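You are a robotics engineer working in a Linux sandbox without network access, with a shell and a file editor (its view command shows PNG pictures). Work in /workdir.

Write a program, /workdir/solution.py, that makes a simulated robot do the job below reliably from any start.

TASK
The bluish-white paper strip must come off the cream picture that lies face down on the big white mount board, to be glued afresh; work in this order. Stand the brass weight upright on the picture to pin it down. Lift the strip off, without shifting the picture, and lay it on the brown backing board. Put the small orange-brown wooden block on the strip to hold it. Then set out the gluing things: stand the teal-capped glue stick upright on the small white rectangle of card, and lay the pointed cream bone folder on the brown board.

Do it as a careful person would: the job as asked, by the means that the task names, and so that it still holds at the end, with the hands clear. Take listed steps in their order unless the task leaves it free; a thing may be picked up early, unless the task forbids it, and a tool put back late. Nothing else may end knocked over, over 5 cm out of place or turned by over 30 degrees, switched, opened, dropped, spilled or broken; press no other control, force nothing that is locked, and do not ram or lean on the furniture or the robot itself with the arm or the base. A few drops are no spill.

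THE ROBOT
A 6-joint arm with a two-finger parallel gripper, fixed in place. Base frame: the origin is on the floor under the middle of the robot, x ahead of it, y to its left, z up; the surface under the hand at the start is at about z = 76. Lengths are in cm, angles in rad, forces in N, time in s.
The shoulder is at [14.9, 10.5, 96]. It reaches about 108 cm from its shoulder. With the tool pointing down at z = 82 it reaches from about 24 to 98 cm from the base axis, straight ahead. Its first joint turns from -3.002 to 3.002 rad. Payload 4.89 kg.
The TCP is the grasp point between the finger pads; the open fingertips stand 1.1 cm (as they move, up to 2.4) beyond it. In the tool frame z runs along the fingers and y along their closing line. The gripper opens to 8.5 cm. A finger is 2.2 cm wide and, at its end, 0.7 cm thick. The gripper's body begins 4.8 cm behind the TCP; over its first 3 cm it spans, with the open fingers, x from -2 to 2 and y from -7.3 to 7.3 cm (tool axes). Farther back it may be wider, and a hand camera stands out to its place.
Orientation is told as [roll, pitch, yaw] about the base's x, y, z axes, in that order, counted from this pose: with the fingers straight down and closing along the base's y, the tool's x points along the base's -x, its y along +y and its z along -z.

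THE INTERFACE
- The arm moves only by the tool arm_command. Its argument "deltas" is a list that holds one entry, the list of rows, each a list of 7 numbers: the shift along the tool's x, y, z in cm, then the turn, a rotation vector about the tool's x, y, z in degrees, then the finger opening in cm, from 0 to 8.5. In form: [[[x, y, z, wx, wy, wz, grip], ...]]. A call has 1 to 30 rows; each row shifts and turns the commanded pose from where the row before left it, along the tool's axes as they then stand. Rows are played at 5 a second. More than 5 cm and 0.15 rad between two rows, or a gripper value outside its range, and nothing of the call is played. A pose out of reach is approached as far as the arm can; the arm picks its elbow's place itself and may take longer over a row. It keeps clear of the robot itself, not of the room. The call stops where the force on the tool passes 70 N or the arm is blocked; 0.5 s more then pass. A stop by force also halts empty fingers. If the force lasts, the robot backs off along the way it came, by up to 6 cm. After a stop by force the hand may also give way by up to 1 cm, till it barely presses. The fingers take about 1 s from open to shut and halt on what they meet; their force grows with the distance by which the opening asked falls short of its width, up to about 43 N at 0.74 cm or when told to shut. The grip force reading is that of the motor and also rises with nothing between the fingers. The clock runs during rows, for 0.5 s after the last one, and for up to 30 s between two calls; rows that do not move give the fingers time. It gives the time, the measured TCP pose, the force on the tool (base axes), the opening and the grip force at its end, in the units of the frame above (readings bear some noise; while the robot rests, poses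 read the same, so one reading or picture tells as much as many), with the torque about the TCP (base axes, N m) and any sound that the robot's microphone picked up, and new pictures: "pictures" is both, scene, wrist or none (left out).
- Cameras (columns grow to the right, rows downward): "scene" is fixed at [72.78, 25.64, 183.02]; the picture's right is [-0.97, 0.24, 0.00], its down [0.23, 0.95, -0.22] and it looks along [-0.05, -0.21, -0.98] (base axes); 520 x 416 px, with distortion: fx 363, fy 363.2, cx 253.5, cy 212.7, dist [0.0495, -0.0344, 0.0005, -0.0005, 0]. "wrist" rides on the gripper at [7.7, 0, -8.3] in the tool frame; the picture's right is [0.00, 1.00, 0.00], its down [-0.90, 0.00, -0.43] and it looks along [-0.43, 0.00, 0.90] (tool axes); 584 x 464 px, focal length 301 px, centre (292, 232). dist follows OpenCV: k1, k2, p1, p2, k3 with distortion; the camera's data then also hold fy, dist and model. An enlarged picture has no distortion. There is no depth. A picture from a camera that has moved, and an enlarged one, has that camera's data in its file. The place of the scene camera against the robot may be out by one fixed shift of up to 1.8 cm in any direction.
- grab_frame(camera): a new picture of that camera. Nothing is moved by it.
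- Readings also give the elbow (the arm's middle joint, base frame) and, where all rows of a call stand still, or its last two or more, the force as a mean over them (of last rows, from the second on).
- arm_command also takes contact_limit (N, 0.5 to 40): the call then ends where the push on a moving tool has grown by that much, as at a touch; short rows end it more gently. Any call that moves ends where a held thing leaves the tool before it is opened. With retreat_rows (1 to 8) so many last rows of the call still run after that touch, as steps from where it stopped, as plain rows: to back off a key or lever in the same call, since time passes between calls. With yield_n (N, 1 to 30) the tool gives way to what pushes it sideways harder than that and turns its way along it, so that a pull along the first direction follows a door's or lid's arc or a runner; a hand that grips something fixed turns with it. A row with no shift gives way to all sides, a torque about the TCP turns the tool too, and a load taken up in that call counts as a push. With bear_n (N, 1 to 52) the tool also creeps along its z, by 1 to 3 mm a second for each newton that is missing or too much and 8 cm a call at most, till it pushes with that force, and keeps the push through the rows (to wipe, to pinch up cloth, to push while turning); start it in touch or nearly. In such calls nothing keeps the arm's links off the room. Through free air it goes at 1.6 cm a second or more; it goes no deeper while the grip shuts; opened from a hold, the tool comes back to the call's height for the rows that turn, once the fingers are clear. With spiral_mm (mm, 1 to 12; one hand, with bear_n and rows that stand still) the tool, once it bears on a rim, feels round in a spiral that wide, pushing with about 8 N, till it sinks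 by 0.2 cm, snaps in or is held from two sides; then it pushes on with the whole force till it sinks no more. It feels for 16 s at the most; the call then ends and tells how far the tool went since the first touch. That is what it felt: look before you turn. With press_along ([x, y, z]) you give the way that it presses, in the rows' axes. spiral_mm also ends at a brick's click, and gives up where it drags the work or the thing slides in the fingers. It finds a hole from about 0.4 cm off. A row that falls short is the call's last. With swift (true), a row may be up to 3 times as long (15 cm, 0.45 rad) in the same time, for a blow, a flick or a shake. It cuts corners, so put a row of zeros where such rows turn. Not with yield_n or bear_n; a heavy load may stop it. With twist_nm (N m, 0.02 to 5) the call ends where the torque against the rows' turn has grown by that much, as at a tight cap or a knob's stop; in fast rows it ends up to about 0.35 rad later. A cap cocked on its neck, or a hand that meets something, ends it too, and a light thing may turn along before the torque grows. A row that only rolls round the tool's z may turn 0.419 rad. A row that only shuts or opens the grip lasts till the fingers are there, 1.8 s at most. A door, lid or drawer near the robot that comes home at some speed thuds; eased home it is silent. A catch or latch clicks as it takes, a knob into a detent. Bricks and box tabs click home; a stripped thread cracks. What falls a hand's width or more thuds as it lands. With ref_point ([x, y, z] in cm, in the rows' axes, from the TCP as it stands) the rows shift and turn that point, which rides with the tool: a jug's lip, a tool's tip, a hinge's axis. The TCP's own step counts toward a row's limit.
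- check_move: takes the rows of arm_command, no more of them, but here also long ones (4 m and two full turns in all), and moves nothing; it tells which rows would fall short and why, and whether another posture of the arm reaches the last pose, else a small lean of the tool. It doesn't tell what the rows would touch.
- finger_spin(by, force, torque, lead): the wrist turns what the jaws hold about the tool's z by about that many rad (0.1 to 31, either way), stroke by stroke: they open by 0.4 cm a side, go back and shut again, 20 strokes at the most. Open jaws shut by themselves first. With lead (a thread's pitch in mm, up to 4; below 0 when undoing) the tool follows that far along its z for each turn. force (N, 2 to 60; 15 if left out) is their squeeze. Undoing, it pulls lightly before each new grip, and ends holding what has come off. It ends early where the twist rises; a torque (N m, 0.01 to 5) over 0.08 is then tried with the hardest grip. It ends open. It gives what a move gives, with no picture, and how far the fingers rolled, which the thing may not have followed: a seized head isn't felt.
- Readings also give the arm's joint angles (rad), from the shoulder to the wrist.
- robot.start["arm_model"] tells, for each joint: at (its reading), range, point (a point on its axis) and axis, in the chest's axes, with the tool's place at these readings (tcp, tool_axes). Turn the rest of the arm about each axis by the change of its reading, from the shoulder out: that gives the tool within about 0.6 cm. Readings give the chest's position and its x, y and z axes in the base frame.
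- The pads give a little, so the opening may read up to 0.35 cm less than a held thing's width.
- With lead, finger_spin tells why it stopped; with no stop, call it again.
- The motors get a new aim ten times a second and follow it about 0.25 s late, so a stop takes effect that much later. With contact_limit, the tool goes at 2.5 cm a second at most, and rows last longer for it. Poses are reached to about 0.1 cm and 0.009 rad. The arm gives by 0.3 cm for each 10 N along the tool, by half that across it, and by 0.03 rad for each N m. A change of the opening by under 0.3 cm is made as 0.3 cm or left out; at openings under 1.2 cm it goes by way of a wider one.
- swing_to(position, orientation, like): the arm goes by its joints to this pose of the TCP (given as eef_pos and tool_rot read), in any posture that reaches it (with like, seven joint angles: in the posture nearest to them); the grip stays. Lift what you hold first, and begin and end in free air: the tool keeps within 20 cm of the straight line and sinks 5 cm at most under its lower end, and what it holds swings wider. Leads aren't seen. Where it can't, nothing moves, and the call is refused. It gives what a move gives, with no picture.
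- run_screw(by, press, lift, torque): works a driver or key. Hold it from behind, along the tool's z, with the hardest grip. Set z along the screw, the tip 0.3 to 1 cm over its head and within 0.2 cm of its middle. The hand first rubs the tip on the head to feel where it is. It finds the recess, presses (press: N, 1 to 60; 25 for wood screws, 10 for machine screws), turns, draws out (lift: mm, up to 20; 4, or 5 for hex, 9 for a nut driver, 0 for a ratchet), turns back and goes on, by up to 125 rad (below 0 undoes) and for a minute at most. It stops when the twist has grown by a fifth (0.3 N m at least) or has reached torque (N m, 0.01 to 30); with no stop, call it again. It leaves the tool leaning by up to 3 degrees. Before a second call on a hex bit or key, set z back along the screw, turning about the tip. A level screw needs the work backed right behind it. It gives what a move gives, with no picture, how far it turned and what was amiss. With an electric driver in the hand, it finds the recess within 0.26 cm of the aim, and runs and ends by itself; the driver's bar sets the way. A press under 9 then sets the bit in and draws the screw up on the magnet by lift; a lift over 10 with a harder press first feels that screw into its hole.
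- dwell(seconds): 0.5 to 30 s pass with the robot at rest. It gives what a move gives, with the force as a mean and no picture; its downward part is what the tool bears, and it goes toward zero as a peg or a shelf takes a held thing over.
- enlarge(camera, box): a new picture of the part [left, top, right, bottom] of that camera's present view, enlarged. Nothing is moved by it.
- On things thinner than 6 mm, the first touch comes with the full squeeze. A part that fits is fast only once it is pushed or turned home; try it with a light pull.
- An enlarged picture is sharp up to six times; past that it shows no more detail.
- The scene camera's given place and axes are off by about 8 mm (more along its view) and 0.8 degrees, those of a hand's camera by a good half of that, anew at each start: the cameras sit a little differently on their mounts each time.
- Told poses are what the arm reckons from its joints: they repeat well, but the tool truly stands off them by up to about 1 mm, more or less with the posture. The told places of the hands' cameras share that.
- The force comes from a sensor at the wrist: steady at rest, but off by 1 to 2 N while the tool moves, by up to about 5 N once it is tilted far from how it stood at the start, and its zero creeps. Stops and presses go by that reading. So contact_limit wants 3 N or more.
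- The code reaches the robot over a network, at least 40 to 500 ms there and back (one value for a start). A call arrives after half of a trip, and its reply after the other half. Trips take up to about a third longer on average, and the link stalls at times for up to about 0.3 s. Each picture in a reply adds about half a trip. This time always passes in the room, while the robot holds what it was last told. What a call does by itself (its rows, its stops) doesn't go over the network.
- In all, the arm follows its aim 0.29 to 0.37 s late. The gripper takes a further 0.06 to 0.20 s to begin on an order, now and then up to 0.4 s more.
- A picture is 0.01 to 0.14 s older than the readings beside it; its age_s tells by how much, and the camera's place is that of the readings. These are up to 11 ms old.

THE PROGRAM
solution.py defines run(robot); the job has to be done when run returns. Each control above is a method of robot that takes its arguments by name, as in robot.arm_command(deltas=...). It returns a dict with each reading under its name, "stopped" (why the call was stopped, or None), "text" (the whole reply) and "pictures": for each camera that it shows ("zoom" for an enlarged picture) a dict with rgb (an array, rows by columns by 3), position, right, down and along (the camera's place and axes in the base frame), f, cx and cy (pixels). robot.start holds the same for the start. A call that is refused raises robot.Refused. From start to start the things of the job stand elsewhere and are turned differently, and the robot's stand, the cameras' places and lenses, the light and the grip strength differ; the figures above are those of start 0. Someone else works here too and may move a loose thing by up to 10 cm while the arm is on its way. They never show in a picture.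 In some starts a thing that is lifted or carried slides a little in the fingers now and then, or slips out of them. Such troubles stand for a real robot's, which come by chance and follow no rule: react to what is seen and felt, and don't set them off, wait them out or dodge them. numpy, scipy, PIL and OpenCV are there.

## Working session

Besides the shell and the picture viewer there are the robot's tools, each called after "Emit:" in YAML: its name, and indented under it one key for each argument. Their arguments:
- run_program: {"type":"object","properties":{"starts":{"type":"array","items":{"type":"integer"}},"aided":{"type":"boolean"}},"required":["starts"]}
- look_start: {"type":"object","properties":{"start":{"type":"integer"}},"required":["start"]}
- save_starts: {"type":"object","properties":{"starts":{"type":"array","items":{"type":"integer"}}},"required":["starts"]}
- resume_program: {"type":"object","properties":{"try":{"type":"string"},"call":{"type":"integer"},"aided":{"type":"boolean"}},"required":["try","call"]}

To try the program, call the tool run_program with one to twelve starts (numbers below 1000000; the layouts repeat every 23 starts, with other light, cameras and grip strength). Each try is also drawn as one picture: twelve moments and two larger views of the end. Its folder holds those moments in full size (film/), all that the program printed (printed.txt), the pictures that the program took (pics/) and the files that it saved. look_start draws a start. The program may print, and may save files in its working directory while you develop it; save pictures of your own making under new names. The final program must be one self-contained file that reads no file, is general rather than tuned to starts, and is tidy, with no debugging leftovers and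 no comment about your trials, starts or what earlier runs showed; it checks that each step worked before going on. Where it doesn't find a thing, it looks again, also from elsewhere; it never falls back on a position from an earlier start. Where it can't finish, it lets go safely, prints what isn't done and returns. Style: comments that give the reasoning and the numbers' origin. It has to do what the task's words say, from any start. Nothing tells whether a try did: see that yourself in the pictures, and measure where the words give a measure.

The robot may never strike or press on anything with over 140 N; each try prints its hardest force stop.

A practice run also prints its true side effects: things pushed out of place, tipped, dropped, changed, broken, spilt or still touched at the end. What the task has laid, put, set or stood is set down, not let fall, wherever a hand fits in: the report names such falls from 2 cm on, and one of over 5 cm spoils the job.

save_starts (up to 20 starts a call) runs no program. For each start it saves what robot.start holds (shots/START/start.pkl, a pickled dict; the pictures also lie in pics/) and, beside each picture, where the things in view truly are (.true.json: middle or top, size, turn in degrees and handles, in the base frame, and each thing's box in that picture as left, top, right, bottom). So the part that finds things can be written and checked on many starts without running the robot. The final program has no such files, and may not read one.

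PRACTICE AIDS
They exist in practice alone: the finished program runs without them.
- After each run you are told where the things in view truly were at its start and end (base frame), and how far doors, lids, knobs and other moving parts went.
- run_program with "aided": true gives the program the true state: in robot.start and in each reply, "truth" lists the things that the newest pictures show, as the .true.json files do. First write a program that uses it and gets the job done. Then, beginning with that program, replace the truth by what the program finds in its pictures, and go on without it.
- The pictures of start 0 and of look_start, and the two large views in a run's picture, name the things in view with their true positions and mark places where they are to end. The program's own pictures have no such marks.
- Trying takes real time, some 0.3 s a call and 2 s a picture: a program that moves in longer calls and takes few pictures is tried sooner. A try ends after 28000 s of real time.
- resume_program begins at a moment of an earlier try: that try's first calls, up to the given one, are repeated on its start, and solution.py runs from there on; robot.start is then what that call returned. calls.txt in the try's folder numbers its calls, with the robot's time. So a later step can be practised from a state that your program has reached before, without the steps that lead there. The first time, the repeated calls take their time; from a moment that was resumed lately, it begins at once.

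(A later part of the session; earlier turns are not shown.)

```bash
cd /workdir && cat dev/p3_job.py
```

```text
# ---------------------------------------------------------------- the job

HOVER = TABLE + 14.5  # TCP height at which the fingertips pass 2 cm over the glue stick
SURVEY = TABLE + 25.0  # from here the hand camera takes in a whole board
MOVED = 13.0  # search radius for a thing that someone may have moved by 10 cm
CLUTTER = 3.4  # height taken for all that has no name here; that of the picture frame
STRIP_HANG = 13.5  # how far the ends of the strip hang below the TCP
ATTEMPTS = 5


class Unfinished(Exception):
    """A step can't be completed."""


@dataclass
class Grasp:
    pose: Pose
    opening: float  # on the way in and out
    cost: float


class Job:
    def __init__(self, robot):
        self.robot = robot
        self.arm = Arm(robot)
        self.known = {}  # name -> Thing, where last seen
        self.fix = {"scene": np.zeros(6), "wrist": np.zeros(6)}
        self.view = None  # the hand camera's last view
        self.held = None  # (name, corners of the held thing in tool axes)
        self.ridge = None  # where the strip was let go

    # ------------------------------------------------------------ looking

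    def snap(self):
        """Take a view with the hand camera and update every thing that shows in it."""
        hulls, pose = self.arm.hand_hulls(), self.arm.pose
        if self.held:
            hulls.append(pose.p + self.held[1] @ pose.axes.T)
        picture = self.robot.grab_frame(camera="wrist")["pictures"]["wrist"]
        self.view = View(picture, self.fix["wrist"], hulls)
        seen = set()
        for name, last in list(self.known.items()):
            if not (self.held and name == self.held[0]):
                thing = find(self.view, name, self.known, last.xy, MOVED)
                if thing is not None:
                    self.known[name] = thing
                    seen.add(name)
        return seen

    def overview(self):
        return View(self.robot.grab_frame(camera="scene")["pictures"]["scene"], self.fix["scene"])

    def rise(self, z=HOVER):
        """Go up to at least this height: straight up as far as that is within reach."""
        pose = self.arm.pose
        if pose.p[2] < min(z, TABLE + 8) - 0.5:
            self.arm.shift_z(min(z, TABLE + 8) - pose.p[2])
        if self.arm.pose.p[2] < z - 0.5:
            self.arm.move(self.arm.drawn_in(pose.at_z(z)))

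    def look(self, xy, z=SURVEY, turn=0.0):
        """Look at a place from above, with the hand turned by `turn` from the bearing.
        For a far place the tool leans toward it."""
        yaw = self.arm.bearing(xy) + turn
        for lean in (0.0, 0.15, 0.3) if turn == 0 else (0.0,):
            pose = Pose(np.r_[xy - (z - TABLE) * np.tan(lean) * unit(yaw), z], yaw, lean)
            if self.arm.reaches(pose):
                break
        self.rise()
        if not self.held:
            self.arm.opening = FULLY_OPEN
        self.arm.move(self.arm.drawn_in(pose))
        return self.snap()

    def guesses(self, name):
        """Places to look for a thing: where it was, where the fixed camera shows it (also
        with the arm drawn aside), and last the whole working area."""
        if name in self.known:
            yield self.known[name].xy
        middle = None
        for turn in (None, -0.9, 0.9):
            if turn is not None:
                bearing = self.arm.bearing(middle) + turn
                self.rise()
                self.arm.move(Pose(np.r_[self.arm.pivot + 45 * unit(bearing), SURVEY], bearing))
            view = self.overview()
            middle = view.ground(view.matrix[:2, 2], TABLE)[0]
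            thing = find(view, name, self.known, middle, 70)
            if thing is not None:
                yield thing.xy
        for turn, radius in product((0.0, -0.45, 0.45), (80, 55)):
            yield self.arm.pivot + radius * unit(self.arm.bearing(middle) + turn)

    def locate(self, name, z=SURVEY):
        """Find a thing and measure it from above."""
        for xy in self.guesses(name):
            if name not in self.look(xy, z):
                thing = find(self.view, name, self.known, xy, 35)
                if thing is None:
                    continue
                self.known[name] = thing
            if np.linalg.norm(self.known[name].xy - xy) < 6 or name in self.look(self.known[name].xy, z):
                return self.known[name]
        raise Unfinished(f"the {name} is nowhere to be seen")

    def survey(self):
        """Find everything, and calibrate both cameras on the mount board."""
        first = View(self.robot.start["pictures"]["scene"], self.fix["scene"])
        middle = first.ground(first.matrix[:2, 2], TABLE)[0]
        mount = find(first, "mount", {}, middle, 70)
        if mount is not None:
            self.known["mount"] = mount
        mount = self.locate("mount")
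        # Views from other sides and heights separate the camera's error from the board's place.
        views, mounts = [self.view], [mount]
        for turn, z in ((1.3, SURVEY - 4), (-1.3, SURVEY + 4)):
            if "mount" in self.look(mount.xy, z, turn) and np.linalg.norm(self.known["mount"].xy - mount.xy) < 3:
                views.append(self.view)
                mounts.append(self.known["mount"])
        # The spreads are the errors stated for the two cameras' mounts.
        self.fix["wrist"], self.known["mount"] = calibrate(views, mounts, 0.5, 0.008)
        mount = find(first, "mount", {}, mount.xy, 6)
        if mount is not None:
            self.fix["scene"], _ = calibrate([first], [mount], 1.5, 0.012, self.known["mount"])
        for name in ("board", "card", "weight", "block", "glue", "folder"):
            thing = find(first, name, self.known, middle, 70)
            if thing is not None:
                self.known[name] = thing
        for name in ("glue", "weight", "block", "folder"):  # the hand has to keep clear of these
            if name not in self.known:
                self.locate(name)

    def obstacles(self, besides):
        """Points on all that the hand must not touch: the known things, and whatever
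        else the last view shows on the table."""
        others = [t for t in self.known.values() if t.name not in FLAT and t.name != besides]
        points = [at_height(t.outline(), z) for t in others
                  for z in TABLE + np.linspace(0.3, t.height, int(t.height) + 2)]
        explained = self.view.covered([solid(t, 0.7) for t in self.known.values()], 2)
        cells = grid(self.arm.pose.p[:2], 22, 0.4)
        taken = np.nan_to_num(self.view.sample((1 - self.view.table) * ~explained, cells, TABLE)) > 0.6
        taken = cv2.morphologyEx(taken.astype(np.uint8), cv2.MORPH_OPEN, np.ones((2, 2), np.uint8))
        rims = cells[taken > cv2.erode(taken, np.ones((3, 3), np.uint8))]
        return np.vstack(points + [at_height(rims, TABLE + h) for h in (0.5, 2.0, CLUTTER)])

    # ------------------------------------------------------------ planning

    def grasps(self, thing):
        """Ways to take a thing from above, across its width, each with a cost."""
        opening = min(thing.width + 1.8, FULLY_OPEN)
        # The fingertips stop just over the table; the glue stick is held by its cap.
        tips = TABLE + {"weight": 0.5, "glue": thing.height - 3.7}.get(thing.name, 0.15)
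        held_at = (tips + TABLE + min(thing.height, DISC_HEIGHT if thing.name == "weight" else 99)) / 2
        yaws = np.arange(24) * np.pi / 12 if thing.is_round else thing.angle + np.array([0, np.pi])
        offsets = (0.0,) if thing.is_round else thing.length * np.array([0, 0.12, -0.12, 0.25, -0.25])
        for yaw, offset, lean in product(yaws, offsets, (0.0, 0.17, -0.17, 0.35, -0.35)):
            z = tips + tip_length(thing.width) * np.cos(lean) + PAD_HALF_WIDTH * abs(np.sin(lean))
            xy = thing.world((offset, 0)) - (z - held_at) * np.tan(lean) * unit(yaw)
            yield Grasp(Pose(np.r_[xy, z], yaw, lean), opening, 6 * abs(lean) + 0.4 * abs(offset))

    def pose_cost(self, pose, opening, obstacles):
        """Infinite if the hand can't get there or comes within 0.3 cm of something (about
        the error of the calibrated camera); else it prefers 2 cm of room and a plain wrist."""
        if not (self.arm.reaches(pose) and self.arm.reaches(pose.at_z(max(pose.p[2], TABLE + 8)))):
            return np.inf
        near = obstacles[np.linalg.norm(obstacles[:, :2] - pose.p[:2], axis=1) < 16]
        room = pose.clearance(opening, near)
        if room < 0.3:
            return np.inf
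        return 2 * max(0.0, 2 - room) ** 2 + 0.2 * abs(wrap(pose.yaw - self.arm.bearing(pose.p)))

    def best_spot(self, thing, grasp, spots, obstacles, limit=np.inf):
        """Of `spots`, pairs of a cost and a place for the thing, the cheapest one under
        `limit` for this grasp. Returns its cost and the hand's pose there."""
        best = None
        for cost, spot in sorted(spots, key=lambda pair: pair[0]):
            if cost >= limit:
                break
            pose = grasp.pose.carried(thing, spot)
            cost += self.pose_cost(pose, grasp.opening, obstacles)
            if cost < limit:
                limit, best = cost, pose
        return limit, best

    def best_grasp(self, thing, grasps, spots):
        """The cheapest grasp, counting what it leaves possible at the destination."""
        obstacles = self.obstacles(thing.name)
        least = min(cost for cost, _ in spots)
        rated = [(g.cost + self.pose_cost(g.pose, g.opening, obstacles), g) for g in grasps]
        best, limit = None, np.inf
        for cost, grasp in sorted(rated, key=lambda pair: pair[0]):
            if cost + least >= limit:
                break
            rest, pose = self.best_spot(thing, grasp, spots, obstacles, limit - cost)
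            if pose is not None:
                best, limit = grasp, cost + rest
        if best is None:
            raise Unfinished(f"there is no room to take the {thing.name} and set it down")
        return best

    # ------------------------------------------------------------ picking and placing

    def approach(self, name, grasps, spots, hover):
        """Hover over a thing, lined up for the best grasp. The thing is measured once more
        from there, and the grasp chosen anew if it has been moved meanwhile."""
        for _ in range(ATTEMPTS):
            thing = self.known[name]
            grasp = self.best_grasp(thing, grasps(thing), spots())
            self.arm.move(self.arm.drawn_in(grasp.pose.at_z(hover)))
            if name not in self.snap():
                self.locate(name)
                continue
            now = self.known[name]
            now.angle = thing.angle + (0 if now.is_round else wrap(now.angle - thing.angle, np.pi))
            grasp.pose = grasp.pose.carried(thing, now)
            if (np.linalg.norm(now.xy - thing.xy) < 1.5 and abs(now.angle - thing.angle) < 0.2
                    and np.isfinite(self.pose_cost(grasp.pose, grasp.opening, self.obstacles(name)))):
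                return now, grasp
        raise Unfinished(f"the {name} can't be lined up with")

    def descend(self, pose, gap):
        """Go down to `gap` over a pose. False if something was met on the way."""
        upper = pose.at_z(max(pose.p[2] + gap + 2, TABLE + 8))
        return ((self.arm.pose.p[2] < upper.p[2] + 1 or self.arm.move(upper, step=0.7, contact_limit=6))
                and self.arm.move(pose.shifted(z=gap), step=0.5, contact_limit=6))

    def holds(self, thing):
        """Whether the fingers are held apart by about the thing's width."""
        return abs(self.arm.width - thing.width + 0.1) < 0.45 and self.arm.width > self.arm.opening + 0.12

    def let_go(self, opening):
        self.arm.fingers(opening, opening)
        self.held = None
        self.rise()

    def pick(self, thing, grasp):
        """Go down round a thing and grip it. Leaves the pose of the grip in `grasp`."""
        arm = self.arm
        arm.fingers(grasp.opening)
        if thing.height < 2:
            # A low thing is gripped right over the table, so feel for the table. The
            # fingertips come out as they shut; that and 0.1 cm is left under them.
            lift = tip_length(thing.width) - tip_length(grasp.opening) + 0.1
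            if not (self.descend(grasp.pose, 1.0) and arm.touch(2.0)) or arm.pose.p[2] > grasp.pose.p[2] + 0.3:
                return False
            level = arm.pose.p[2] + lift
            for _ in range(3):  # the first step only takes the push off
                if abs(level - arm.pose.p[2]) > 0.05:
                    arm.shift_z(level - arm.pose.p[2])
        elif not self.descend(grasp.pose, 0.0):
            return False
        # Asking 0.5 cm under its width squeezes the thin cap with some 25 N instead of 43.
        squeeze = thing.width - 0.5 if thing.name == "glue" else 0.0
        arm.fingers(*np.linspace(grasp.opening, thing.width, 5)[1:], squeeze, squeeze)
        grasp.pose = grasp.pose.at_z(arm.pose.p[2])
        self.held = (thing.name, (solid(thing, 0.3) - grasp.pose.p) @ grasp.pose.axes)
        return self.holds(thing)

    def carry(self, thing, grasp, spots, onto, z):
        """Take the held thing over its destination at this height and look again, in case
        the destination has been moved. Returns the pose for setting it down, or None."""
        self.rise(z)
        pose = None
        for _ in range(ATTEMPTS):
            if not self.holds(thing):
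                break
            last, (_, pose) = pose, self.best_spot(thing, grasp, spots(), self.obstacles(thing.name))
            if pose is None:
                raise Unfinished(f"there is no room for the {thing.name} on the {onto}")
            if last is not None and np.linalg.norm(pose.p - last.p) < 2 and abs(wrap(pose.yaw - last.yaw)) < 0.3:
                return pose
            self.known[thing.name] = replace(thing, xy=pose.p[:2])
            if self.arm.move(self.arm.drawn_in(pose.at_z(z))) and self.holds(thing) and onto not in self.snap():
                self.locate(onto)
        return pose if self.holds(thing) else None

    def transfer(self, name, onto, spots, in_place):
        """Set a thing down at one of `spots()` on the thing `onto`, until `in_place` is
        seen to hold for it."""
        for _ in range(ATTEMPTS):
            self.locate(name)
            thing, grasp = self.approach(name, self.grasps, spots, HOVER + 5 * (name == "glue"))
            set_down = False
            if self.pick(thing, grasp):
                pose = self.carry(thing, grasp, spots, onto, HOVER)
                # It may have slid down in the fingers, so the last 2 cm go by feel.
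                if pose is not None:
                    set_down = (not self.descend(pose, 2.0) or self.arm.touch(3.5)) and self.holds(thing)
            self.let_go(grasp.opening)
            if set_down and in_place(self.locate(name, HOVER + 5)):
                return
        raise Unfinished(f"the {name} did not get onto the {onto}")

    # ------------------------------------------------------------ the steps

    def picture_spots(self):
        """The picture lies in the middle of the mount board, 16.4 cm wide, with the strip
        along one edge. The weight goes near its middle, 1.2 cm or more from the strip."""
        mount, strip = self.known["mount"], self.known["strip"]
        spots = []
        for u, v in product((0, 2, -2, 4, -4, 6, -6), (0, 0.7, -0.7, 1.5, -1.5, 3, -3)):
            xy = mount.world((u, v))
            gap = -strip.depth(xy) - SIZE["weight"][0] / 2
            if gap > 1.2:
                cost = 0.15 * abs(u) + 0.2 * abs(v) + max(0.0, 2 - gap)
                spots += [(cost, Thing.at("weight", xy, angle)) for angle in np.arange(12) * np.pi / 6]
        return spots

    def on_picture(self, weight):
        # The picture's half sizes are 14.1 and 8.2 cm; the weight's radius is 2.5.
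        return bool(np.all(np.abs(self.known["mount"].local(weight.xy)) < (11.0, 5.2)))

    def stand_weight(self):
        self.locate("strip")
        self.transfer("weight", "mount", self.picture_spots,
                      lambda weight: self.on_picture(weight) and self.known["strip"].depth(weight.xy) < -2.7)

    def pinches(self, strip):
        """The strip lies flat, so it is pinched up from above with the fingers closing
        along its length, at its middle so that the two halves hang alike."""
        for side, offset in product((1, -1), (0.0, 2.0, -2.0, 4.0, -4.0)):
            p = np.r_[strip.world((offset, 0)), TABLE + strip.height + tip_length(PINCH)]
            yield Grasp(Pose(p, strip.angle + side * np.pi / 2), PINCH, abs(offset))

    def strip_pose(self, strip, grasp):
        """Where to lay the strip: lengthwise on the brown board, leaving the near third
        free for the folder. The paper bends, so the tool may lean to reach a far board."""
        board = self.known["board"]
        away = np.sign(unit(self.arm.bearing(board.xy)) @ board.axes[1])
        obstacles = self.obstacles("strip")
        options = []
        for u, v, flip, lean in product((0, 1, -1), (2, 0.5, -1, -2), (0, np.pi), (0, 1, -1, 2, -2, 3, -3, 4, -4)):
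            spot = replace(strip, xy=board.world((u, away * v)), angle=board.angle + flip)
            pose = replace(grasp.pose.carried(strip, spot), lean=0.09 * lean)
            if self.arm.reaches(pose.shifted(z=STRIP_HANG - 2)):
                cost = 0.3 * abs(u) + 0.2 * (2 - v) + abs(lean) + self.pose_cost(pose, PINCH, obstacles)
                options.append((cost, len(options), pose))
        if not options or np.isinf(min(options)[0]):
            raise Unfinished("the brown board is out of reach")
        return min(options)[2]

    def holds_strip(self):
        """Two layers of the strip read 0.17 cm, empty fingers 0."""
        return self.arm.width > 0.06

    def pinch(self, grasp):
        """Press the fingertips on the strip and shut them; it buckles up between them."""
        arm = self.arm
        arm.fingers(PINCH)
        if not (self.descend(grasp.pose, 0.8) and arm.touch(1.8)):
            return False
        arm.fingers(*[PINCH] * 4, bear_n=5)
        arm.fingers(*np.arange(PINCH - 0.5, 0, -0.5), 0, 0, 0, bear_n=5)
        arm.fingers(0)
        return self.holds_strip()

    def lay(self, pose):
        """Lower the hanging strip slowly, so that its ends slide outward, and let go."""
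        arm = self.arm
        arm.move(pose.shifted(z=STRIP_HANG - 2), step=2)
        if arm.move(pose.shifted(z=1.2), step=0.8):
            arm.touch(2.5)
        if not self.holds_strip():
            return False
        self.ridge = arm.pose.p[:2]
        arm.fingers(1.5, 2.2, 3.0, PINCH, PINCH)
        return True

    def on_board(self, thing, margin=0.0):
        return self.known["board"].depth(thing.outline()).min() > margin

    def move_strip(self):
        self.locate("board")
        for _ in range(ATTEMPTS):
            self.locate("strip")
            strip, grasp = self.approach("strip", self.pinches, lambda: [(0.0, self.known["strip"])], HOVER + 4)
            self.strip_pose(strip, grasp)  # raises before the strip is touched
            laid = False
            if self.pinch(grasp):
                hanging = np.array(list(product((-2.8, 2.8), (-9, 9), (0, STRIP_HANG))))
                self.held = ("strip", hanging)
                # High enough for its ends to pass over the glue stick.
                z = TABLE + SIZE["glue"][2] + STRIP_HANG + 0.8
                self.arm.shift_z(3, step=0.5)
                self.arm.shift_z(STRIP_HANG - 4, step=1.2)
                self.rise(z)
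                if self.holds_strip():
                    pose = self.strip_pose(strip, grasp)
                    self.known["strip"] = replace(strip, xy=pose.p[:2])
                    if self.arm.move(self.arm.drawn_in(pose.at_z(z)), step=2.5) and self.holds_strip():
                        self.snap()
                        laid = self.lay(self.strip_pose(strip, grasp))
            self.let_go(PINCH)
            if laid and self.on_board(self.locate("strip"), -1.0):
                return
        raise Unfinished("the strip did not get onto the brown board")

    def strip_spots(self):
        """Flat parts of the strip, clear of the ridge that the pinch has left. Lengthwise
        the block rests on it entirely; crosswise is for when reach demands it."""
        strip = self.known["strip"]
        ridge = strip.local(self.ridge)[0]
        spots = []
        for u, turn in product(np.arange(-10, 10.1), np.radians([0, 20, -20, 45, -45, 90])):
            reach = SIZE["block"][0] / 2 * np.cos(turn) + SIZE["block"][1] / 2 * abs(np.sin(turn))
            if abs(u - ridge) - reach > 2.5 and abs(u) + reach < 13.2:
                cost = 0.1 * abs(u) + 2.5 * abs(np.sin(turn))
                spots += [(cost, Thing.at("block", strip.world((u, 0)), strip.angle + turn + flip))
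                          for flip in (0, np.pi)]
        return spots

    def on_strip(self, block):
        return self.known["strip"].depth(block.xy) > 1.0

    def put_block(self):
        self.transfer("block", "strip", self.strip_spots, self.on_strip)

    def card_spots(self):
        """The card's middle, or a little along it if that gives the hand more room for
        taking the folder afterwards."""
        card, folder = self.known["card"], self.known["folder"]
        spots = []
        for u in (0, 2, -2, 4, -4):
            xy = card.world((u, 0))
            cost = 0.2 * abs(u) + 0.5 * max(0.0, 10 - np.linalg.norm(xy - folder.xy))
            spots += [(cost, Thing.at("glue", xy, angle)) for angle in np.arange(12) * np.pi / 6]
        return spots

    def on_card(self, glue):
        return glue.is_round and self.known["card"].depth(glue.xy) > glue.width / 2 + 0.3

    def stand_glue(self):
        self.locate("card")
        self.transfer("glue", "card", self.card_spots, self.on_card)

    def board_spots(self):
        """Places on the brown board with room both from its edges and from the strip."""
        board, strip = self.known["board"], self.known["strip"]
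        spots = []
        for u, v, turn in product(np.arange(-10, 10.1, 2), np.arange(-9.5, 10, 0.5), (0, 0.3, -0.3, 0.7, -0.7)):
            spot = Thing.at("folder", board.world((u, v)), board.angle + turn)
            outline = spot.outline()
            room = min(board.depth(outline).min(), -strip.depth(outline).max())
            if room > 0.7:
                cost = max(0.0, 3 - room) + 0.03 * abs(u) + abs(turn)
                spots += [(cost, spot), (cost, replace(spot, angle=spot.angle + np.pi))]
        return spots

    def lay_folder(self):
        self.transfer("folder", "board", self.board_spots, self.on_board)


PINCH = 4.2


def run(robot):
    job = Job(robot)
    steps = [("stand the weight on the picture", job.stand_weight),
             ("lay the strip on the brown board", job.move_strip),
             ("put the block on the strip", job.put_block),
             ("stand the glue stick on the card", job.stand_glue),
             ("lay the bone folder on the brown board", job.lay_folder)]
    try:
        job.survey()
        while steps:
            steps[0][1]()
            steps.pop(0)
    except (Unfinished, robot.Refused) as trouble:
        print(f"Stopped: {trouble}. Not done: " + "; ".join(text for text, _ in steps))
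    job.rise(SURVEY)
```

Emit:
run_program:
  starts: [1,2,3,4,5,6,7,8]
  aided: true

```text
start 1: the program ran to its end; ended at 388 s after 168 calls; force stops 0; side effects: bone folder was dropped, not set down; bone folder was let fall 18 cm into its place; picture: runs/013_start1/film.png
truly, at the start (base frame, cm): brass paper weight middle [57.7, -6.6, 78.2], turned 124.0 degrees; watercolour picture middle [87.5, -27.1, 76.1], its own corners [[96.3, -40.9, 76.2], [95.2, -12.6, 76.2], [78.8, -13.2, 76.2], [79.9, -41.5, 76.2]], 100% lying open; picture's paper strip middle [80.7, -27.5, 76.2], its own corners [[84.2, -42.1, 76.3], [81.9, -12.5, 76.3], [77.2, -12.9, 76.2], [79.5, -42.5, 76.2]], 100% lying open; brown backing board middle [93.6, 17.0, 76.1], turned -95.0 degrees; pine offcut middle [58.7, -21.0, 76.7], turned -56.0 degrees; glue stick middle [59.6, -13.9, 80.8], turned 44.0 degrees; mount board offcut middle [55.0, -32.3, 76.1], turned 91.0 degrees; bone folder middle [59.7, -40.9, 76.3], turned -168.0 degrees; left turn button middle [59.7, 3.1, 79.2], turned to 0.0 degrees (shut 0.0, open 90.0); filler sheet middle [58.5, 22.1, 78.5], its own corners [[68.0, 6.6, 78.5], [68.0, 37.6, 78.5], [49.0, 37.6, 78.5], [49.0, 6.6, 78.5]], 100% lying open; white window mat middle [58.5, 22.1, 78.4], turned 90.0 degrees; far turn button middle [46.1, 20.9, 79.2], turned to 0.0 degrees (shut 0.0, open 90.0); pine picture frame middle [58.5, 22.1, 77.5], turned 90.0 degrees; near turn button middle [70.9, 23.3, 79.2], turned to 0.0 degrees (shut 0.0, open 90.0); green pencil middle [49.5, -11.5, 76.4], turned 74.0 degrees; right turn button middle [57.3, 41.1, 79.2], turned to 0.0 degrees (shut 0.0, open 90.0)
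truly, at the end (base frame, cm): brass paper weight middle [87.3, -26.7, 78.2], turned 123.0 degrees; watercolour picture middle [87.5, -27.1, 76.1], its own corners [[96.3, -40.9, 76.2], [95.2, -12.6, 76.2], [78.8, -13.2, 76.2], [79.9, -41.5, 76.2]], 100% lying open; picture's paper strip middle [93.9, 15.0, 76.4], its own corners [[95.0, 1.1, 76.4], [97.5, 28.5, 76.4], [92.8, 28.9, 76.3], [90.4, 1.5, 76.3]], 100% lying open; brown backing board middle [93.6, 17.0, 76.1], turned -95.0 degrees; pine offcut middle [93.4, 8.9, 77.0], turned 84.0 degrees; glue stick middle [54.8, -32.0, 81.0], turned 15.0 degrees; mount board offcut middle [55.0, -32.3, 76.1], turned 91.0 degrees; bone folder middle [88.5, 20.1, 76.6], turned -158.0 degrees; filler sheet middle [58.5, 22.1, 78.5], its own corners [[68.0, 6.6, 78.5], [68.0, 37.6, 78.5], [49.0, 37.6, 78.5], [49.0, 6.6, 78.5]], 100% lying open; white window mat middle [58.5, 22.1, 78.4], turned 90.0 degrees; left turn button middle [59.7, 3.1, 79.2], turned to 0.0 degrees (shut 0.0, open 90.0); pine picture frame middle [58.5, 22.1, 77.5], turned 90.0 degrees; far turn button middle [46.1, 20.9, 79.2], turned to 0.0 degrees (shut 0.0, open 90.0); near turn button middle [70.9, 23.3, 79.2], turned to 0.0 degrees (shut 0.0, open 90.0); right turn button middle [57.3, 41.1, 79.2], turned to 0.0 degrees (shut 0.0, open 90.0); green pencil middle [49.5, -11.5, 76.4], turned 74.0 degrees
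truly, parts that move: left turn button turns from 0 (shut) to 90 (open) degrees: 0 at the start, 0 to 0 on the way, 0 at the end; far turn button turns from 0 (shut) to 90 (open) degrees: 0 at the start, 0 to 0 on the way, 0 at the end; near turn button turns from 0 (shut) to 90 (open) degrees: 0 at the start, 0 to 0 on the way, 0 at the end; right turn button turns from 0 (shut) to 90 (open) degrees: 0 at the start, 0 to 0 on the way, 0 at the end
Stopped: the folder is nowhere to be seen. Not done: lay the bone folder on the brown board
{'pick:weight': '+', 'pinch': '+', 'lay': '+', 'pick:block': '+', 'pick:glue': '+', 'pick:folder': '+-+'}

start 2: the program ran to its end; ended at 285 s after 130 calls; force stops 0; side effects: none; picture: runs/013_start2/film.png
truly, at the start (base frame, cm): brass paper weight middle [81.2, 2.1, 78.2], turned -163.0 degrees; watercolour picture middle [92.5, -22.0, 76.1], its own corners [[101.3, -35.8, 76.2], [100.2, -7.6, 76.2], [83.8, -8.2, 76.2], [84.9, -36.5, 76.2]], 100% lying open; picture's paper strip middle [85.7, -22.5, 76.2], its own corners [[89.2, -37.1, 76.3], [86.9, -7.5, 76.3], [82.2, -7.8, 76.2], [84.5, -37.5, 76.2]], 100% lying open; brown backing board middle [92.3, 25.2, 76.1], turned 88.0 degrees; pine offcut middle [75.6, -18.0, 76.7], turned -170.0 degrees; glue stick middle [60.3, -10.7, 80.8], turned -84.0 degrees; mount board offcut middle [52.9, -32.0, 76.1], turned -29.0 degrees; bone folder middle [76.6, -32.8, 76.3], turned -73.0 degrees; far turn button middle [51.0, 25.9, 79.2], turned to 0.0 degrees (shut 0.0, open 90.0); left turn button middle [64.7, 8.1, 79.2], turned to 0.0 degrees (shut 0.0, open 90.0); filler sheet middle [63.5, 27.1, 78.5], its own corners [[73.0, 11.6,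 78.5], [73.0, 42.6, 78.5], [54.0, 42.6, 78.5], [54.0, 11.6, 78.5]], 100% lying open; white window mat middle [63.5, 27.1, 78.4], turned 90.0 degrees; clear acrylic pane middle [63.5, 27.1, 78.2], turned 90.0 degrees; pine picture frame middle [63.5, 27.1, 77.5], turned 90.0 degrees; green pencil middle [54.5, -6.5, 76.4], turned 74.0 degrees; near turn button middle [75.9, 28.3, 79.2], turned to 0.0 degrees (shut 0.0, open 90.0)
truly, at the end (base frame, cm): brass paper weight middle [92.4, -21.9, 78.2], turned -165.0 degrees; watercolour picture middle [92.5, -22.0, 76.1], its own corners [[101.6, -35.7, 76.2], [99.9, -7.4, 76.2], [83.5, -8.4, 76.2], [85.2, -36.6, 76.2]], 100% lying open; picture's paper strip middle [91.2, 24.5, 76.4], its own corners [[92.9, 10.7, 76.4], [94.2, 38.2, 76.4], [89.5, 38.4, 76.3], [88.3, 10.9, 76.3]], 100% lying open; brown backing board middle [92.3, 25.2, 76.1], turned 88.0 degrees; pine offcut middle [91.0, 18.4, 77.0], turned -93.0 degrees; glue stick middle [52.6, -31.6, 81.0], turned -114.0 degrees; mount board offcut middle [52.9, -32.0, 76.1], turned -29.0 degrees; bone folder middle [84.9, 25.4, 76.6], turned 87.0 degrees; near turn button middle [75.9, 28.3, 79.2], turned to 0.0 degrees (shut 0.0, open 90.0); filler sheet middle [63.5, 27.1, 78.5], its own corners [[73.0, 11.6, 78.5], [73.0, 42.6, 78.5], [54.0, 42.6, 78.5], [54.0, 11.6, 78.5]], 100% lying open; white window mat middle [63.5, 27.1, 78.4], turned 90.0 degrees; clear acrylic pane middle [63.5, 27.1, 78.2], turned 90.0 degrees; pine picture frame middle [63.5, 27.1, 77.5], turned 90.0 degrees; far turn button middle [51.0, 25.9, 79.2], turned to 0.0 degrees (shut 0.0, open 90.0)
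truly, parts that move: far turn button turns from 0 (shut) to 90 (open) degrees: 0 at the start, 0 to 0 on the way, 0 at the end; left turn button turns from 0 (shut) to 90 (open) degrees: 0 at the start, 0 to 0 on the way, 0 at the end; near turn button turns from 0 (shut) to 90 (open) degrees: 0 at the start, 0 to 0 on the way, 0 at the end; right turn button turns from 0 (shut) to 90 (open) degrees: 0 at the start, 0 to 0 on the way, 0 at the end
{'pick:weight': '+', 'pinch': '+', 'lay': '+', 'pick:block': '+', 'pick:glue': '+', 'pick:folder': '+'}

start 3: the program ran to its end; ended at 229 s after 102 calls; force stops 0; side effects: eraser was pushed out of place; picture: runs/013_start3/film.png
truly, at the start (base frame, cm): brass paper weight middle [63.5, 1.1, 78.2], turned -28.0 degrees; watercolour picture middle [87.5, -22.1, 76.1], its own corners [[96.3, -35.9, 76.2], [95.2, -7.6, 76.2], [78.8, -8.2, 76.2], [79.9, -36.5, 76.2]], 100% lying open; picture's paper strip middle [80.7, -22.5, 76.2], its own corners [[84.2, -37.1, 76.3], [81.9, -7.5, 76.3], [77.2, -7.9, 76.2], [79.5, -37.5, 76.2]], 100% lying open; brown backing board middle [90.7, 28.0, 76.1], turned -99.0 degrees; pine offcut middle [58.6, -11.3, 76.7], turned -86.0 degrees; glue stick middle [68.7, -12.7, 80.8], turned -85.0 degrees; mount board offcut middle [46.0, -34.4, 76.1], turned 10.0 degrees; bone folder middle [66.2, -23.1, 76.3], turned -40.0 degrees; left turn button middle [59.7, 8.1, 79.2], turned to 0.0 degrees (shut 0.0, open 90.0); green pencil middle [49.5, -6.5, 76.4], turned 74.0 degrees; filler sheet middle [58.5, 27.1, 78.5], its own corners [[68.0, 11.6, 78.5], [68.0, 42.6, 78.5], [49.0, 42.6, 78.5], [49.0, 11.6, 78.5]], 100% lying open; white window mat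 middle [58.5, 27.1, 78.4], turned 90.0 degrees; clear acrylic pane middle [58.5, 27.1, 78.2], turned 90.0 degrees; near turn button middle [70.9, 28.3, 79.2], turned to 0.0 degrees (shut 0.0, open 90.0); pine picture frame middle [58.5, 27.1, 77.5], turned 90.0 degrees; far turn button middle [46.1, 25.9, 79.2], turned to 0.0 degrees (shut 0.0, open 90.0)
truly, at the end (base frame, cm): brass paper weight middle [87.3, -21.9, 78.2], turned -89.0 degrees; watercolour picture middle [87.5, -22.1, 76.1], its own corners [[96.3, -35.9, 76.2], [95.2, -7.6, 76.2], [78.8, -8.2, 76.2], [79.9, -36.5, 76.2]], 100% lying open; picture's paper strip middle [80.7, -22.5, 76.2], its own corners [[84.1, -37.1, 76.3], [81.9, -7.5, 76.2], [77.2, -7.8, 76.2], [79.5, -37.4, 76.2]], 100% lying open; brown backing board middle [90.7, 28.0, 76.1], turned -99.0 degrees; pine offcut middle [58.6, -11.3, 76.7], turned -86.0 degrees; glue stick middle [68.7, -12.7, 80.8], turned -85.0 degrees; mount board offcut middle [46.0, -34.4, 76.1], turned 10.0 degrees; bone folder middle [66.2, -23.1, 76.3], turned -40.0 degrees; eraser middle [79.7, -45.9, 77.1], turned 100.0 degrees; second length of tape middle [80.8, -55.4, 77.5], its own corners [[81.9, -54.0, 76.1], [80.5, -57.3, 76.1], [80.5, -56.9, 79.0], [81.8, -54.1, 79.0]], 19% lying open; third length of tape middle [83.6, -54.2, 77.5], its own corners [[85.1, -55.1, 76.1], [82.0, -54.0, 76.1], [81.9, -54.1, 79.0], [85.0, -55.0, 79.0]], 18% lying open; aluminium ruler middle [68.1, -48.3, 76.4], turned 92.0 degrees; opened tape roll middle [82.9, -56.4, 77.5], turned 90.0 degrees; white mount board middle [87.4, -21.8, 76.1], turned 92.0 degrees
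truly, parts that move: left turn button turns from 0 (shut) to 90 (open) degrees: 0 at the start, 0 to 0 on the way, 0 at the end; near turn button turns from 0 (shut) to 90 (open) degrees: 0 at the start, 0 to 0 on the way, 0 at the end; far turn button turns from 0 (shut) to 90 (open) degrees: 0 at the start, 0 to 0 on the way, 0 at the end; right turn button turns from 0 (shut) to 90 (open) degrees: 0 at the start, 0 to 0 on the way, 0 at the end
Stopped: the strip did not get onto the brown board. Not done: lay the strip on the brown board; put the block on the strip; stand the glue stick on the card; lay the bone folder on the brown board
{'pick:weight': '+', 'pinch': '-----'}

start 4: the program ran to its end; ended at 297 s after 134 calls; force stops 0; side effects: none; picture: runs/013_start4/film.png
truly, at the start (base frame, cm): brass paper weight middle [52.2, -45.1, 78.2], turned -81.0 degrees; watercolour picture middle [52.5, -22.9, 76.1], its own corners [[43.7, -9.1, 76.2], [44.8, -37.4, 76.2], [61.2, -36.8, 76.2], [60.1, -8.5, 76.2]], 100% lying open; picture's paper strip middle [59.3, -22.5, 76.2], its own corners [[55.8, -7.9, 76.3], [58.1, -37.5, 76.3], [62.8, -37.1, 76.2], [60.5, -7.5, 76.2]], 100% lying open; brown backing board middle [48.0, -71.8, 76.1], turned -106.0 degrees; pine offcut middle [77.2, -33.3, 76.7], turned 55.0 degrees; glue stick middle [67.5, -35.8, 80.8], turned -69.0 degrees; mount board offcut middle [88.7, -11.4, 76.1], turned -68.0 degrees; bone folder middle [73.8, -20.0, 76.3], turned 85.0 degrees; white mount board middle [52.6, -23.2, 76.1], turned -88.0 degrees; eraser middle [59.3, 2.6, 76.9], turned -147.0 degrees; third length of tape middle [56.4, 9.2, 77.5], its own corners [[54.9, 10.1, 76.1],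 [58.0, 9.0, 76.1], [58.1, 9.1, 79.0], [55.0, 10.0, 79.0]], 18% lying open; fourth length of tape middle [54.9, 11.8, 77.5], its own corners [[55.6, 13.4, 76.1], [54.9, 10.2, 76.1], [55.0, 10.1, 79.0], [55.7, 13.4, 79.0]], 19% lying open; opened tape roll middle [57.1, 11.4, 77.5], turned -90.0 degrees; aluminium ruler middle [72.2, 3.3, 76.4], turned -88.0 degrees
truly, at the end (base frame, cm): brass paper weight middle [52.6, -23.3, 78.2], turned -48.0 degrees; watercolour picture middle [52.5, -22.9, 76.1], its own corners [[43.7, -9.2, 76.2], [44.9, -37.4, 76.2], [61.2, -36.7, 76.2], [60.1, -8.5, 76.2]], 100% lying open; picture's paper strip middle [50.1, -71.8, 76.4], its own corners [[51.7, -58.0, 76.4], [43.9, -84.3, 76.4], [48.4, -85.6, 76.3], [56.2, -59.3, 76.3]], 100% lying open; brown backing board middle [48.0, -71.8, 76.1], turned -106.0 degrees; pine offcut middle [51.6, -66.1, 77.0], turned -107.0 degrees; glue stick middle [88.4, -11.3, 81.0], turned -39.0 degrees; mount board offcut middle [88.7, -11.4, 76.1], turned -68.0 degrees; bone folder middle [42.5, -70.1, 76.6], turned 73.0 degrees; near turn button middle [69.1, -73.3, 79.2], turned to 0.0 degrees (shut 0.0, open 90.0)
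truly, parts that move: left turn button turns from 0 (shut) to 90 (open) degrees: 0 at the start, 0 to 0 on the way, 0 at the end; near turn button turns from 0 (shut) to 90 (open) degrees: 0 at the start, 0 to 0 on the way, 0 at the end; right turn button turns from 0 (shut) to 90 (open) degrees: 0 at the start, 0 to 0 on the way, 0 at the end; far turn button turns from 0 (shut) to 90 (open) degrees: 0 at the start, 0 to 0 on the way, 0 at the end
{'pick:weight': '+', 'pinch': '+', 'lay': '+', 'pick:block': '+', 'pick:glue': '+', 'pick:folder': '+'}

start 5: the program ran to its end; ended at 338 s after 145 calls; force stops 0; side effects: none; picture: runs/013_start5/film.png
truly, at the start (base frame, cm): brass paper weight middle [63.4, -3.5, 78.2], turned 99.0 degrees; watercolour picture middle [87.5, -22.0, 76.1], its own corners [[96.3, -35.8, 76.2], [95.2, -7.6, 76.2], [78.8, -8.2, 76.2], [79.9, -36.5, 76.2]], 100% lying open; picture's paper strip middle [80.7, -22.5, 76.2], its own corners [[84.2, -37.1, 76.3], [81.9, -7.5, 76.3], [77.2, -7.8, 76.2], [79.5, -37.5, 76.2]], 100% lying open; brown backing board middle [91.9, 24.2, 76.1], turned -112.0 degrees; pine offcut middle [59.2, -12.7, 76.7], turned 177.0 degrees; glue stick middle [60.8, -21.4, 80.8], turned -75.0 degrees; mount board offcut middle [55.3, -31.5, 76.1], turned 131.0 degrees; bone folder middle [71.9, -34.3, 76.3], turned 86.0 degrees
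truly, at the end (base frame, cm): brass paper weight middle [87.4, -21.7, 78.2], turned 102.0 degrees; watercolour picture middle [87.5, -22.0, 76.1], its own corners [[96.3, -35.8, 76.2], [95.2, -7.6, 76.2], [78.8, -8.2, 76.2], [79.9, -36.5, 76.2]], 100% lying open; picture's paper strip middle [92.1, 23.4, 76.4], its own corners [[88.9, 9.8, 76.4], [99.5, 35.1, 76.4], [95.2, 36.9, 76.3], [84.6, 11.6, 76.3]], 100% lying open; brown backing board middle [91.9, 24.2, 76.1], turned -112.0 degrees; pine offcut middle [89.8, 17.7, 77.0], turned -112.0 degrees; glue stick middle [55.2, -31.3, 81.0], turned -75.0 degrees; mount board offcut middle [55.3, -31.5, 76.1], turned 131.0 degrees; bone folder middle [82.3, 20.5, 76.6], turned -112.0 degrees; near turn button middle [70.9, 28.3, 79.2], turned to 0.0 degrees (shut 0.0, open 90.0); filler sheet middle [58.5, 27.1, 78.5], its own corners [[68.0, 11.6, 78.5], [68.0, 42.6, 78.5], [49.0, 42.6, 78.5], [49.0, 11.6, 78.5]], 100% lying open; white window mat middle [58.5, 27.1, 78.4], turned 90.0 degrees; clear acrylic pane middle [58.5, 27.1, 78.2], turned 90.0 degrees; left turn button middle [59.7, 8.1, 79.2], turned to 0.0 degrees (shut 0.0, open 90.0); pine picture frame middle [58.5, 27.1, 77.5], turned 90.0 degrees; right turn button middle [57.3, 46.1, 79.2], turned to 0.0 degrees (shut 0.0, open 90.0); far turn button middle [46.0, 25.9, 79.2], turned to 0.0 degrees (shut 0.0, open 90.0)
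truly, parts that move: left turn button turns from 0 (shut) to 90 (open) degrees: 0 at the start, 0 to 0 on the way, 0 at the end; near turn button turns from 0 (shut) to 90 (open) degrees: 0 at the start, 0 to 0 on the way, 0 at the end; far turn button turns from 0 (shut) to 90 (open) degrees: 0 at the start, 0 to 0 on the way, 0 at the end; right turn button turns from 0 (shut) to 90 (open) degrees: 0 at the start, 0 to 0 on the way, 0 at the end
{'pick:weight': '++', 'pinch': '+', 'lay': '+', 'pick:block': '+', 'pick:glue': '+', 'pick:folder': '+'}

start 6: the program ran to its end; ended at 264 s after 117 calls; force stops 0; side effects: none; picture: runs/013_start6/film.png
truly, at the start (base frame, cm): brass paper weight middle [65.2, -49.8, 78.2], turned -180.0 degrees; watercolour picture middle [56.2, -25.0, 76.1], its own corners [[59.8, -9.1, 76.2], [40.6, -29.9, 76.2], [52.6, -41.0, 76.2], [71.9, -20.2, 76.2]], 100% lying open; picture's paper strip middle [61.4, -29.6, 76.2], its own corners [[69.3, -16.8, 76.3], [50.0, -39.3, 76.3], [53.5, -42.3, 76.2], [72.8, -19.8, 76.2]], 100% lying open; brown backing board middle [25.5, -53.7, 76.1], turned -135.0 degrees; pine offcut middle [49.8, -51.2, 76.7], turned -140.0 degrees; glue stick middle [57.6, -62.6, 80.8], turned 16.0 degrees; mount board offcut middle [78.3, -45.2, 76.1], turned 46.0 degrees; bone folder middle [84.5, -32.2, 76.3], turned -11.0 degrees; white mount board middle [56.2, -25.3, 76.1], turned -133.0 degrees; eraser middle [79.1, -11.8, 76.9], turned 168.0 degrees; third length of tape middle [81.8, -5.1, 77.5], its own corners [[81.4, -3.4, 76.1], [82.8, -6.4, 76.1], [82.9, -6.4, 79.0], [81.3, -3.5, 79.0]], 18% lying open; fourth length of tape middle [82.6, -2.2, 77.5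], its own corners [[84.1, -1.6, 76.1], [81.4, -3.3, 76.1], [81.3, -3.4, 79.0], [84.2, -1.6, 79.0]], 19% lying open; opened tape roll middle [83.8, -4.0, 77.5], turned -135.0 degrees; second length of tape middle [84.6, -6.2, 77.5], its own corners [[82.8, -6.4, 76.1], [86.1, -5.1, 76.1], [85.9, -5.4, 79.0], [83.0, -6.4, 79.0]], 19% lying open; aluminium ruler middle [88.8, -20.4, 76.4], turned -133.0 degrees
truly, at the end (base frame, cm): brass paper weight middle [56.2, -25.2, 78.2], turned -149.0 degrees; watercolour picture middle [56.2, -25.0, 76.1], its own corners [[59.8, -9.1, 76.2], [40.6, -29.8, 76.2], [52.6, -41.0, 76.2], [71.9, -20.2, 76.2]], 100% lying open; picture's paper strip middle [61.4, -29.6, 76.2], its own corners [[69.3, -16.8, 76.3], [49.9, -39.3, 76.2], [53.5, -42.3, 76.2], [72.8, -19.8, 76.2]], 100% lying open; brown backing board middle [25.5, -53.7, 76.1], turned -135.0 degrees; pine offcut middle [49.8, -51.2, 76.7], turned -140.0 degrees; glue stick middle [57.6, -62.6, 80.8], turned 16.0 degrees; mount board offcut middle [78.3, -45.2, 76.1], turned 46.0 degrees; bone folder middle [84.5, -32.2, 76.3], turned -11.0 degrees; aluminium ruler middle [89.5, -21.0, 76.4], turned -133.0 degrees; eraser middle [79.9, -12.5, 76.9], turned 168.0 degrees; second length of tape middle [84.6, -6.2, 77.5], its own corners [[82.8, -6.4, 76.1], [86.1, -5.1, 76.1], [85.9, -5.4, 79.0], [83.0, -6.4, 79.0]], 19% lying open; third length of tape middle [81.8, -5.1, 77.5], its own corners [[81.4, -3.4, 76.1], [82.8, -6.4, 76.1], [82.9, -6.4, 79.0], [81.3, -3.5, 79.0]], 18% lying open; opened tape roll middle [83.8, -4.0, 77.5], turned -135.0 degrees; white mount board middle [56.2, -25.3, 76.1], turned -133.0 degrees
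truly, parts that move: left turn button turns from 0 (shut) to 90 (open) degrees: 0 at the start, 0 to 0 on the way, 0 at the end; near turn button turns from 0 (shut) to 90 (open) degrees: 0 at the start, 0 to 0 on the way, 0 at the end
Stopped: the strip did not get onto the brown board. Not done: lay the strip on the brown board; put the block on the strip; stand the glue stick on the card; lay the bone folder on the brown board
{'pick:weight': '-+', 'pinch': '-----'}

start 7: the program ran to its end; ended at 355 s after 139 calls; force stops 0; side effects: none; picture: runs/013_start7/film.png
truly, at the start (base frame, cm): brass paper weight middle [67.3, -3.0, 78.2], turned 55.0 degrees; watercolour picture middle [87.5, -27.1, 76.1], its own corners [[96.3, -40.9, 76.2], [95.2, -12.6, 76.2], [78.8, -13.2, 76.2], [79.9, -41.5, 76.2]], 100% lying open; picture's paper strip middle [80.7, -27.5, 76.2], its own corners [[84.2, -42.1, 76.3], [81.9, -12.5, 76.3], [77.2, -12.9, 76.2], [79.5, -42.5, 76.2]], 100% lying open; brown backing board middle [88.4, 24.3, 76.1], turned 97.0 degrees; pine offcut middle [48.4, -25.0, 76.7], turned 12.0 degrees; glue stick middle [72.3, -17.1, 80.8], turned 130.0 degrees; mount board offcut middle [59.5, -33.9, 76.1], turned -9.0 degrees; bone folder middle [68.2, -38.1, 76.3], turned -89.0 degrees; aluminium ruler middle [67.8, -53.3, 76.4], turned 92.0 degrees; green pencil middle [49.5, -11.5, 76.4], turned 74.0 degrees
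truly, at the end (base frame, cm): brass paper weight middle [88.0, -26.8, 78.2], turned 103.0 degrees; watercolour picture middle [87.6, -27.1, 76.1], its own corners [[96.7, -40.6, 76.2], [94.8, -12.4, 76.2], [78.4, -13.5, 76.2], [80.3, -41.8, 76.2]], 100% lying open; picture's paper strip middle [90.4, 23.8, 76.4], its own corners [[94.6, 10.5, 76.4], [90.7, 37.7, 76.4], [86.1, 37.1, 76.3], [89.9, 9.9, 76.3]], 100% lying open; brown backing board middle [88.4, 24.3, 76.1], turned 97.0 degrees; pine offcut middle [89.4, 31.3, 77.0], turned 98.0 degrees; glue stick middle [59.5, -33.8, 81.0], turned 100.0 degrees; mount board offcut middle [59.5, -33.9, 76.1], turned -9.0 degrees; bone folder middle [80.9, 23.2, 76.6], turned 98.0 degrees; near turn button middle [70.9, 23.3, 79.2], turned to 0.0 degrees (shut 0.0, open 90.0); filler sheet middle [58.5, 22.1, 78.5], its own corners [[68.0, 6.6, 78.5], [68.0, 37.6, 78.5], [49.0, 37.6, 78.5], [49.0, 6.6, 78.5]], 100% lying open; white window mat middle [58.5, 22.1, 78.4], turned 90.0 degrees; clear acrylic pane middle [58.5, 22.1, 78.2], turned 90.0 degrees; pine picture frame middle [58.5, 22.1, 77.5], turned 90.0 degrees; right turn button middle [57.3, 41.1, 79.2], turned to 0.0 degrees (shut 0.0, open 90.0); far turn button middle [46.1, 20.9, 79.2], turned to 0.0 degrees (shut 0.0, open 90.0)
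truly, parts that move: left turn button turns from 0 (shut) to 90 (open) degrees: 0 at the start, 0 to 0 on the way, 0 at the end; near turn button turns from 0 (shut) to 90 (open) degrees: 0 at the start, 0 to 0 on the way, 0 at the end; far turn button turns from 0 (shut) to 90 (open) degrees: 0 at the start, 0 to 0 on the way, 0 at the end; right turn button turns from 0 (shut) to 90 (open) degrees: 0 at the start, 0 to 0 on the way, 0 at the end
{'pick:weight': '-+', 'pinch': '+', 'lay': '+', 'pick:block': '+', 'pick:glue': '+', 'pick:folder': '+'}

start 8: the program ran to its end; ended at 259 s after 102 calls; force stops 0; side effects: none; picture: runs/013_start8/film.png
truly, at the start (base frame, cm): brass paper weight middle [72.5, -43.6, 78.2], turned -90.0 degrees; watercolour picture middle [57.5, -17.9, 76.1], its own corners [[48.7, -4.1, 76.2], [49.8, -32.4, 76.2], [66.2, -31.8, 76.2], [65.1, -3.5, 76.2]], 100% lying open; picture's paper strip middle [64.3, -17.5, 76.2], its own corners [[60.8, -2.9, 76.3], [63.1, -32.5, 76.3], [67.8, -32.1, 76.2], [65.5, -2.5, 76.2]], 100% lying open; brown backing board middle [53.7, -60.4, 76.1], turned 84.0 degrees; pine offcut middle [74.0, -7.0, 76.7], turned -153.0 degrees; glue stick middle [74.9, -32.2, 80.8], turned -27.0 degrees; mount board offcut middle [88.1, -17.3, 76.1], turned -99.0 degrees; bone folder middle [87.5, -2.5, 76.3], turned 32.0 degrees; eraser middle [64.3, 7.6, 76.9], turned -147.0 degrees; third length of tape middle [61.4, 14.2, 77.5], its own corners [[59.9, 15.1, 76.1], [63.0, 14.0, 76.1], [63.1, 14.1, 79.0], [60.0, 15.0, 79.0]], 18% lying open; second length of tape middle [64.2, 15.4, 77.5], its own corners [[63.1, 14.0, 76.1], [64.5, 17.3, 76.1], [64.5, 16.9, 79.0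], [63.2, 14.1, 79.0]], 19% lying open; opened tape roll middle [62.1, 16.4, 77.5], turned -90.0 degrees; fourth length of tape middle [59.9, 16.8, 77.5], its own corners [[60.6, 18.4, 76.1], [59.9, 15.2, 76.1], [60.0, 15.1, 79.0], [60.7, 18.4, 79.0]], 19% lying open; aluminium ruler middle [77.2, 8.3, 76.4], turned -88.0 degrees; white mount board middle [57.6, -18.2, 76.1], turned -88.0 degrees
truly, at the end (base frame, cm): brass paper weight middle [57.5, -18.4, 78.2], turned -92.0 degrees; watercolour picture middle [57.5, -17.9, 76.1], its own corners [[48.7, -4.1, 76.2], [49.8, -32.4, 76.2], [66.2, -31.8, 76.2], [65.1, -3.5, 76.2]], 100% lying open; picture's paper strip middle [64.3, -17.4, 76.2], its own corners [[60.7, -2.8, 76.3], [63.2, -32.4, 76.2], [67.8, -32.1, 76.2], [65.3, -2.5, 76.2]], 100% lying open; brown backing board middle [53.7, -60.4, 76.1], turned 84.0 degrees; pine offcut middle [74.0, -7.0, 76.7], turned -153.0 degrees; glue stick middle [74.9, -32.2, 80.8], turned -27.0 degrees; mount board offcut middle [88.1, -17.3, 76.1], turned -99.0 degrees; bone folder middle [87.5, -2.5, 76.3], turned 32.0 degrees; aluminium ruler middle [77.6, 8.3, 76.4], turned -88.0 degrees; eraser middle [64.8, 7.6, 76.9], turned -147.0 degrees; second length of tape middle [64.2, 15.4, 77.5], its own corners [[63.1, 14.0, 76.1], [64.5, 17.3, 76.1], [64.5, 16.9, 79.0], [63.2, 14.1, 79.0]], 19% lying open; opened tape roll middle [62.1, 16.4, 77.5], turned -90.0 degrees; third length of tape middle [61.4, 14.2, 77.5], its own corners [[59.9, 15.1, 76.1], [63.0, 14.0, 76.1], [63.1, 14.1, 79.0], [60.0, 15.0, 79.0]], 18% lying open; first length of tape middle [62.7, 18.4, 77.6], its own corners [[64.5, 17.3, 76.1], [60.6, 18.4, 76.4], [60.5, 18.4, 79.0], [64.5,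 17.0, 79.0]], 18% lying open
truly, parts that move: left turn button turns from 0 (shut) to 90 (open) degrees: 0 at the start, 0 to 0 on the way, 0 at the end; near turn button turns from 0 (shut) to 90 (open) degrees: 0 at the start, 0 to 0 on the way, 0 at the end; far turn button turns from 0 (shut) to 90 (open) degrees: 0 at the start, 0 to 0 on the way, 0 at the end; right turn button turns from 0 (shut) to 90 (open) degrees: 0 at the start, 0 to 0 on the way, 0 at the end
Stopped: the strip did not get onto the brown board. Not done: lay the strip on the brown board; put the block on the strip; stand the glue stick on the card; lay the bone folder on the brown board
{'pick:weight': '+', 'pinch': '-----'}
```

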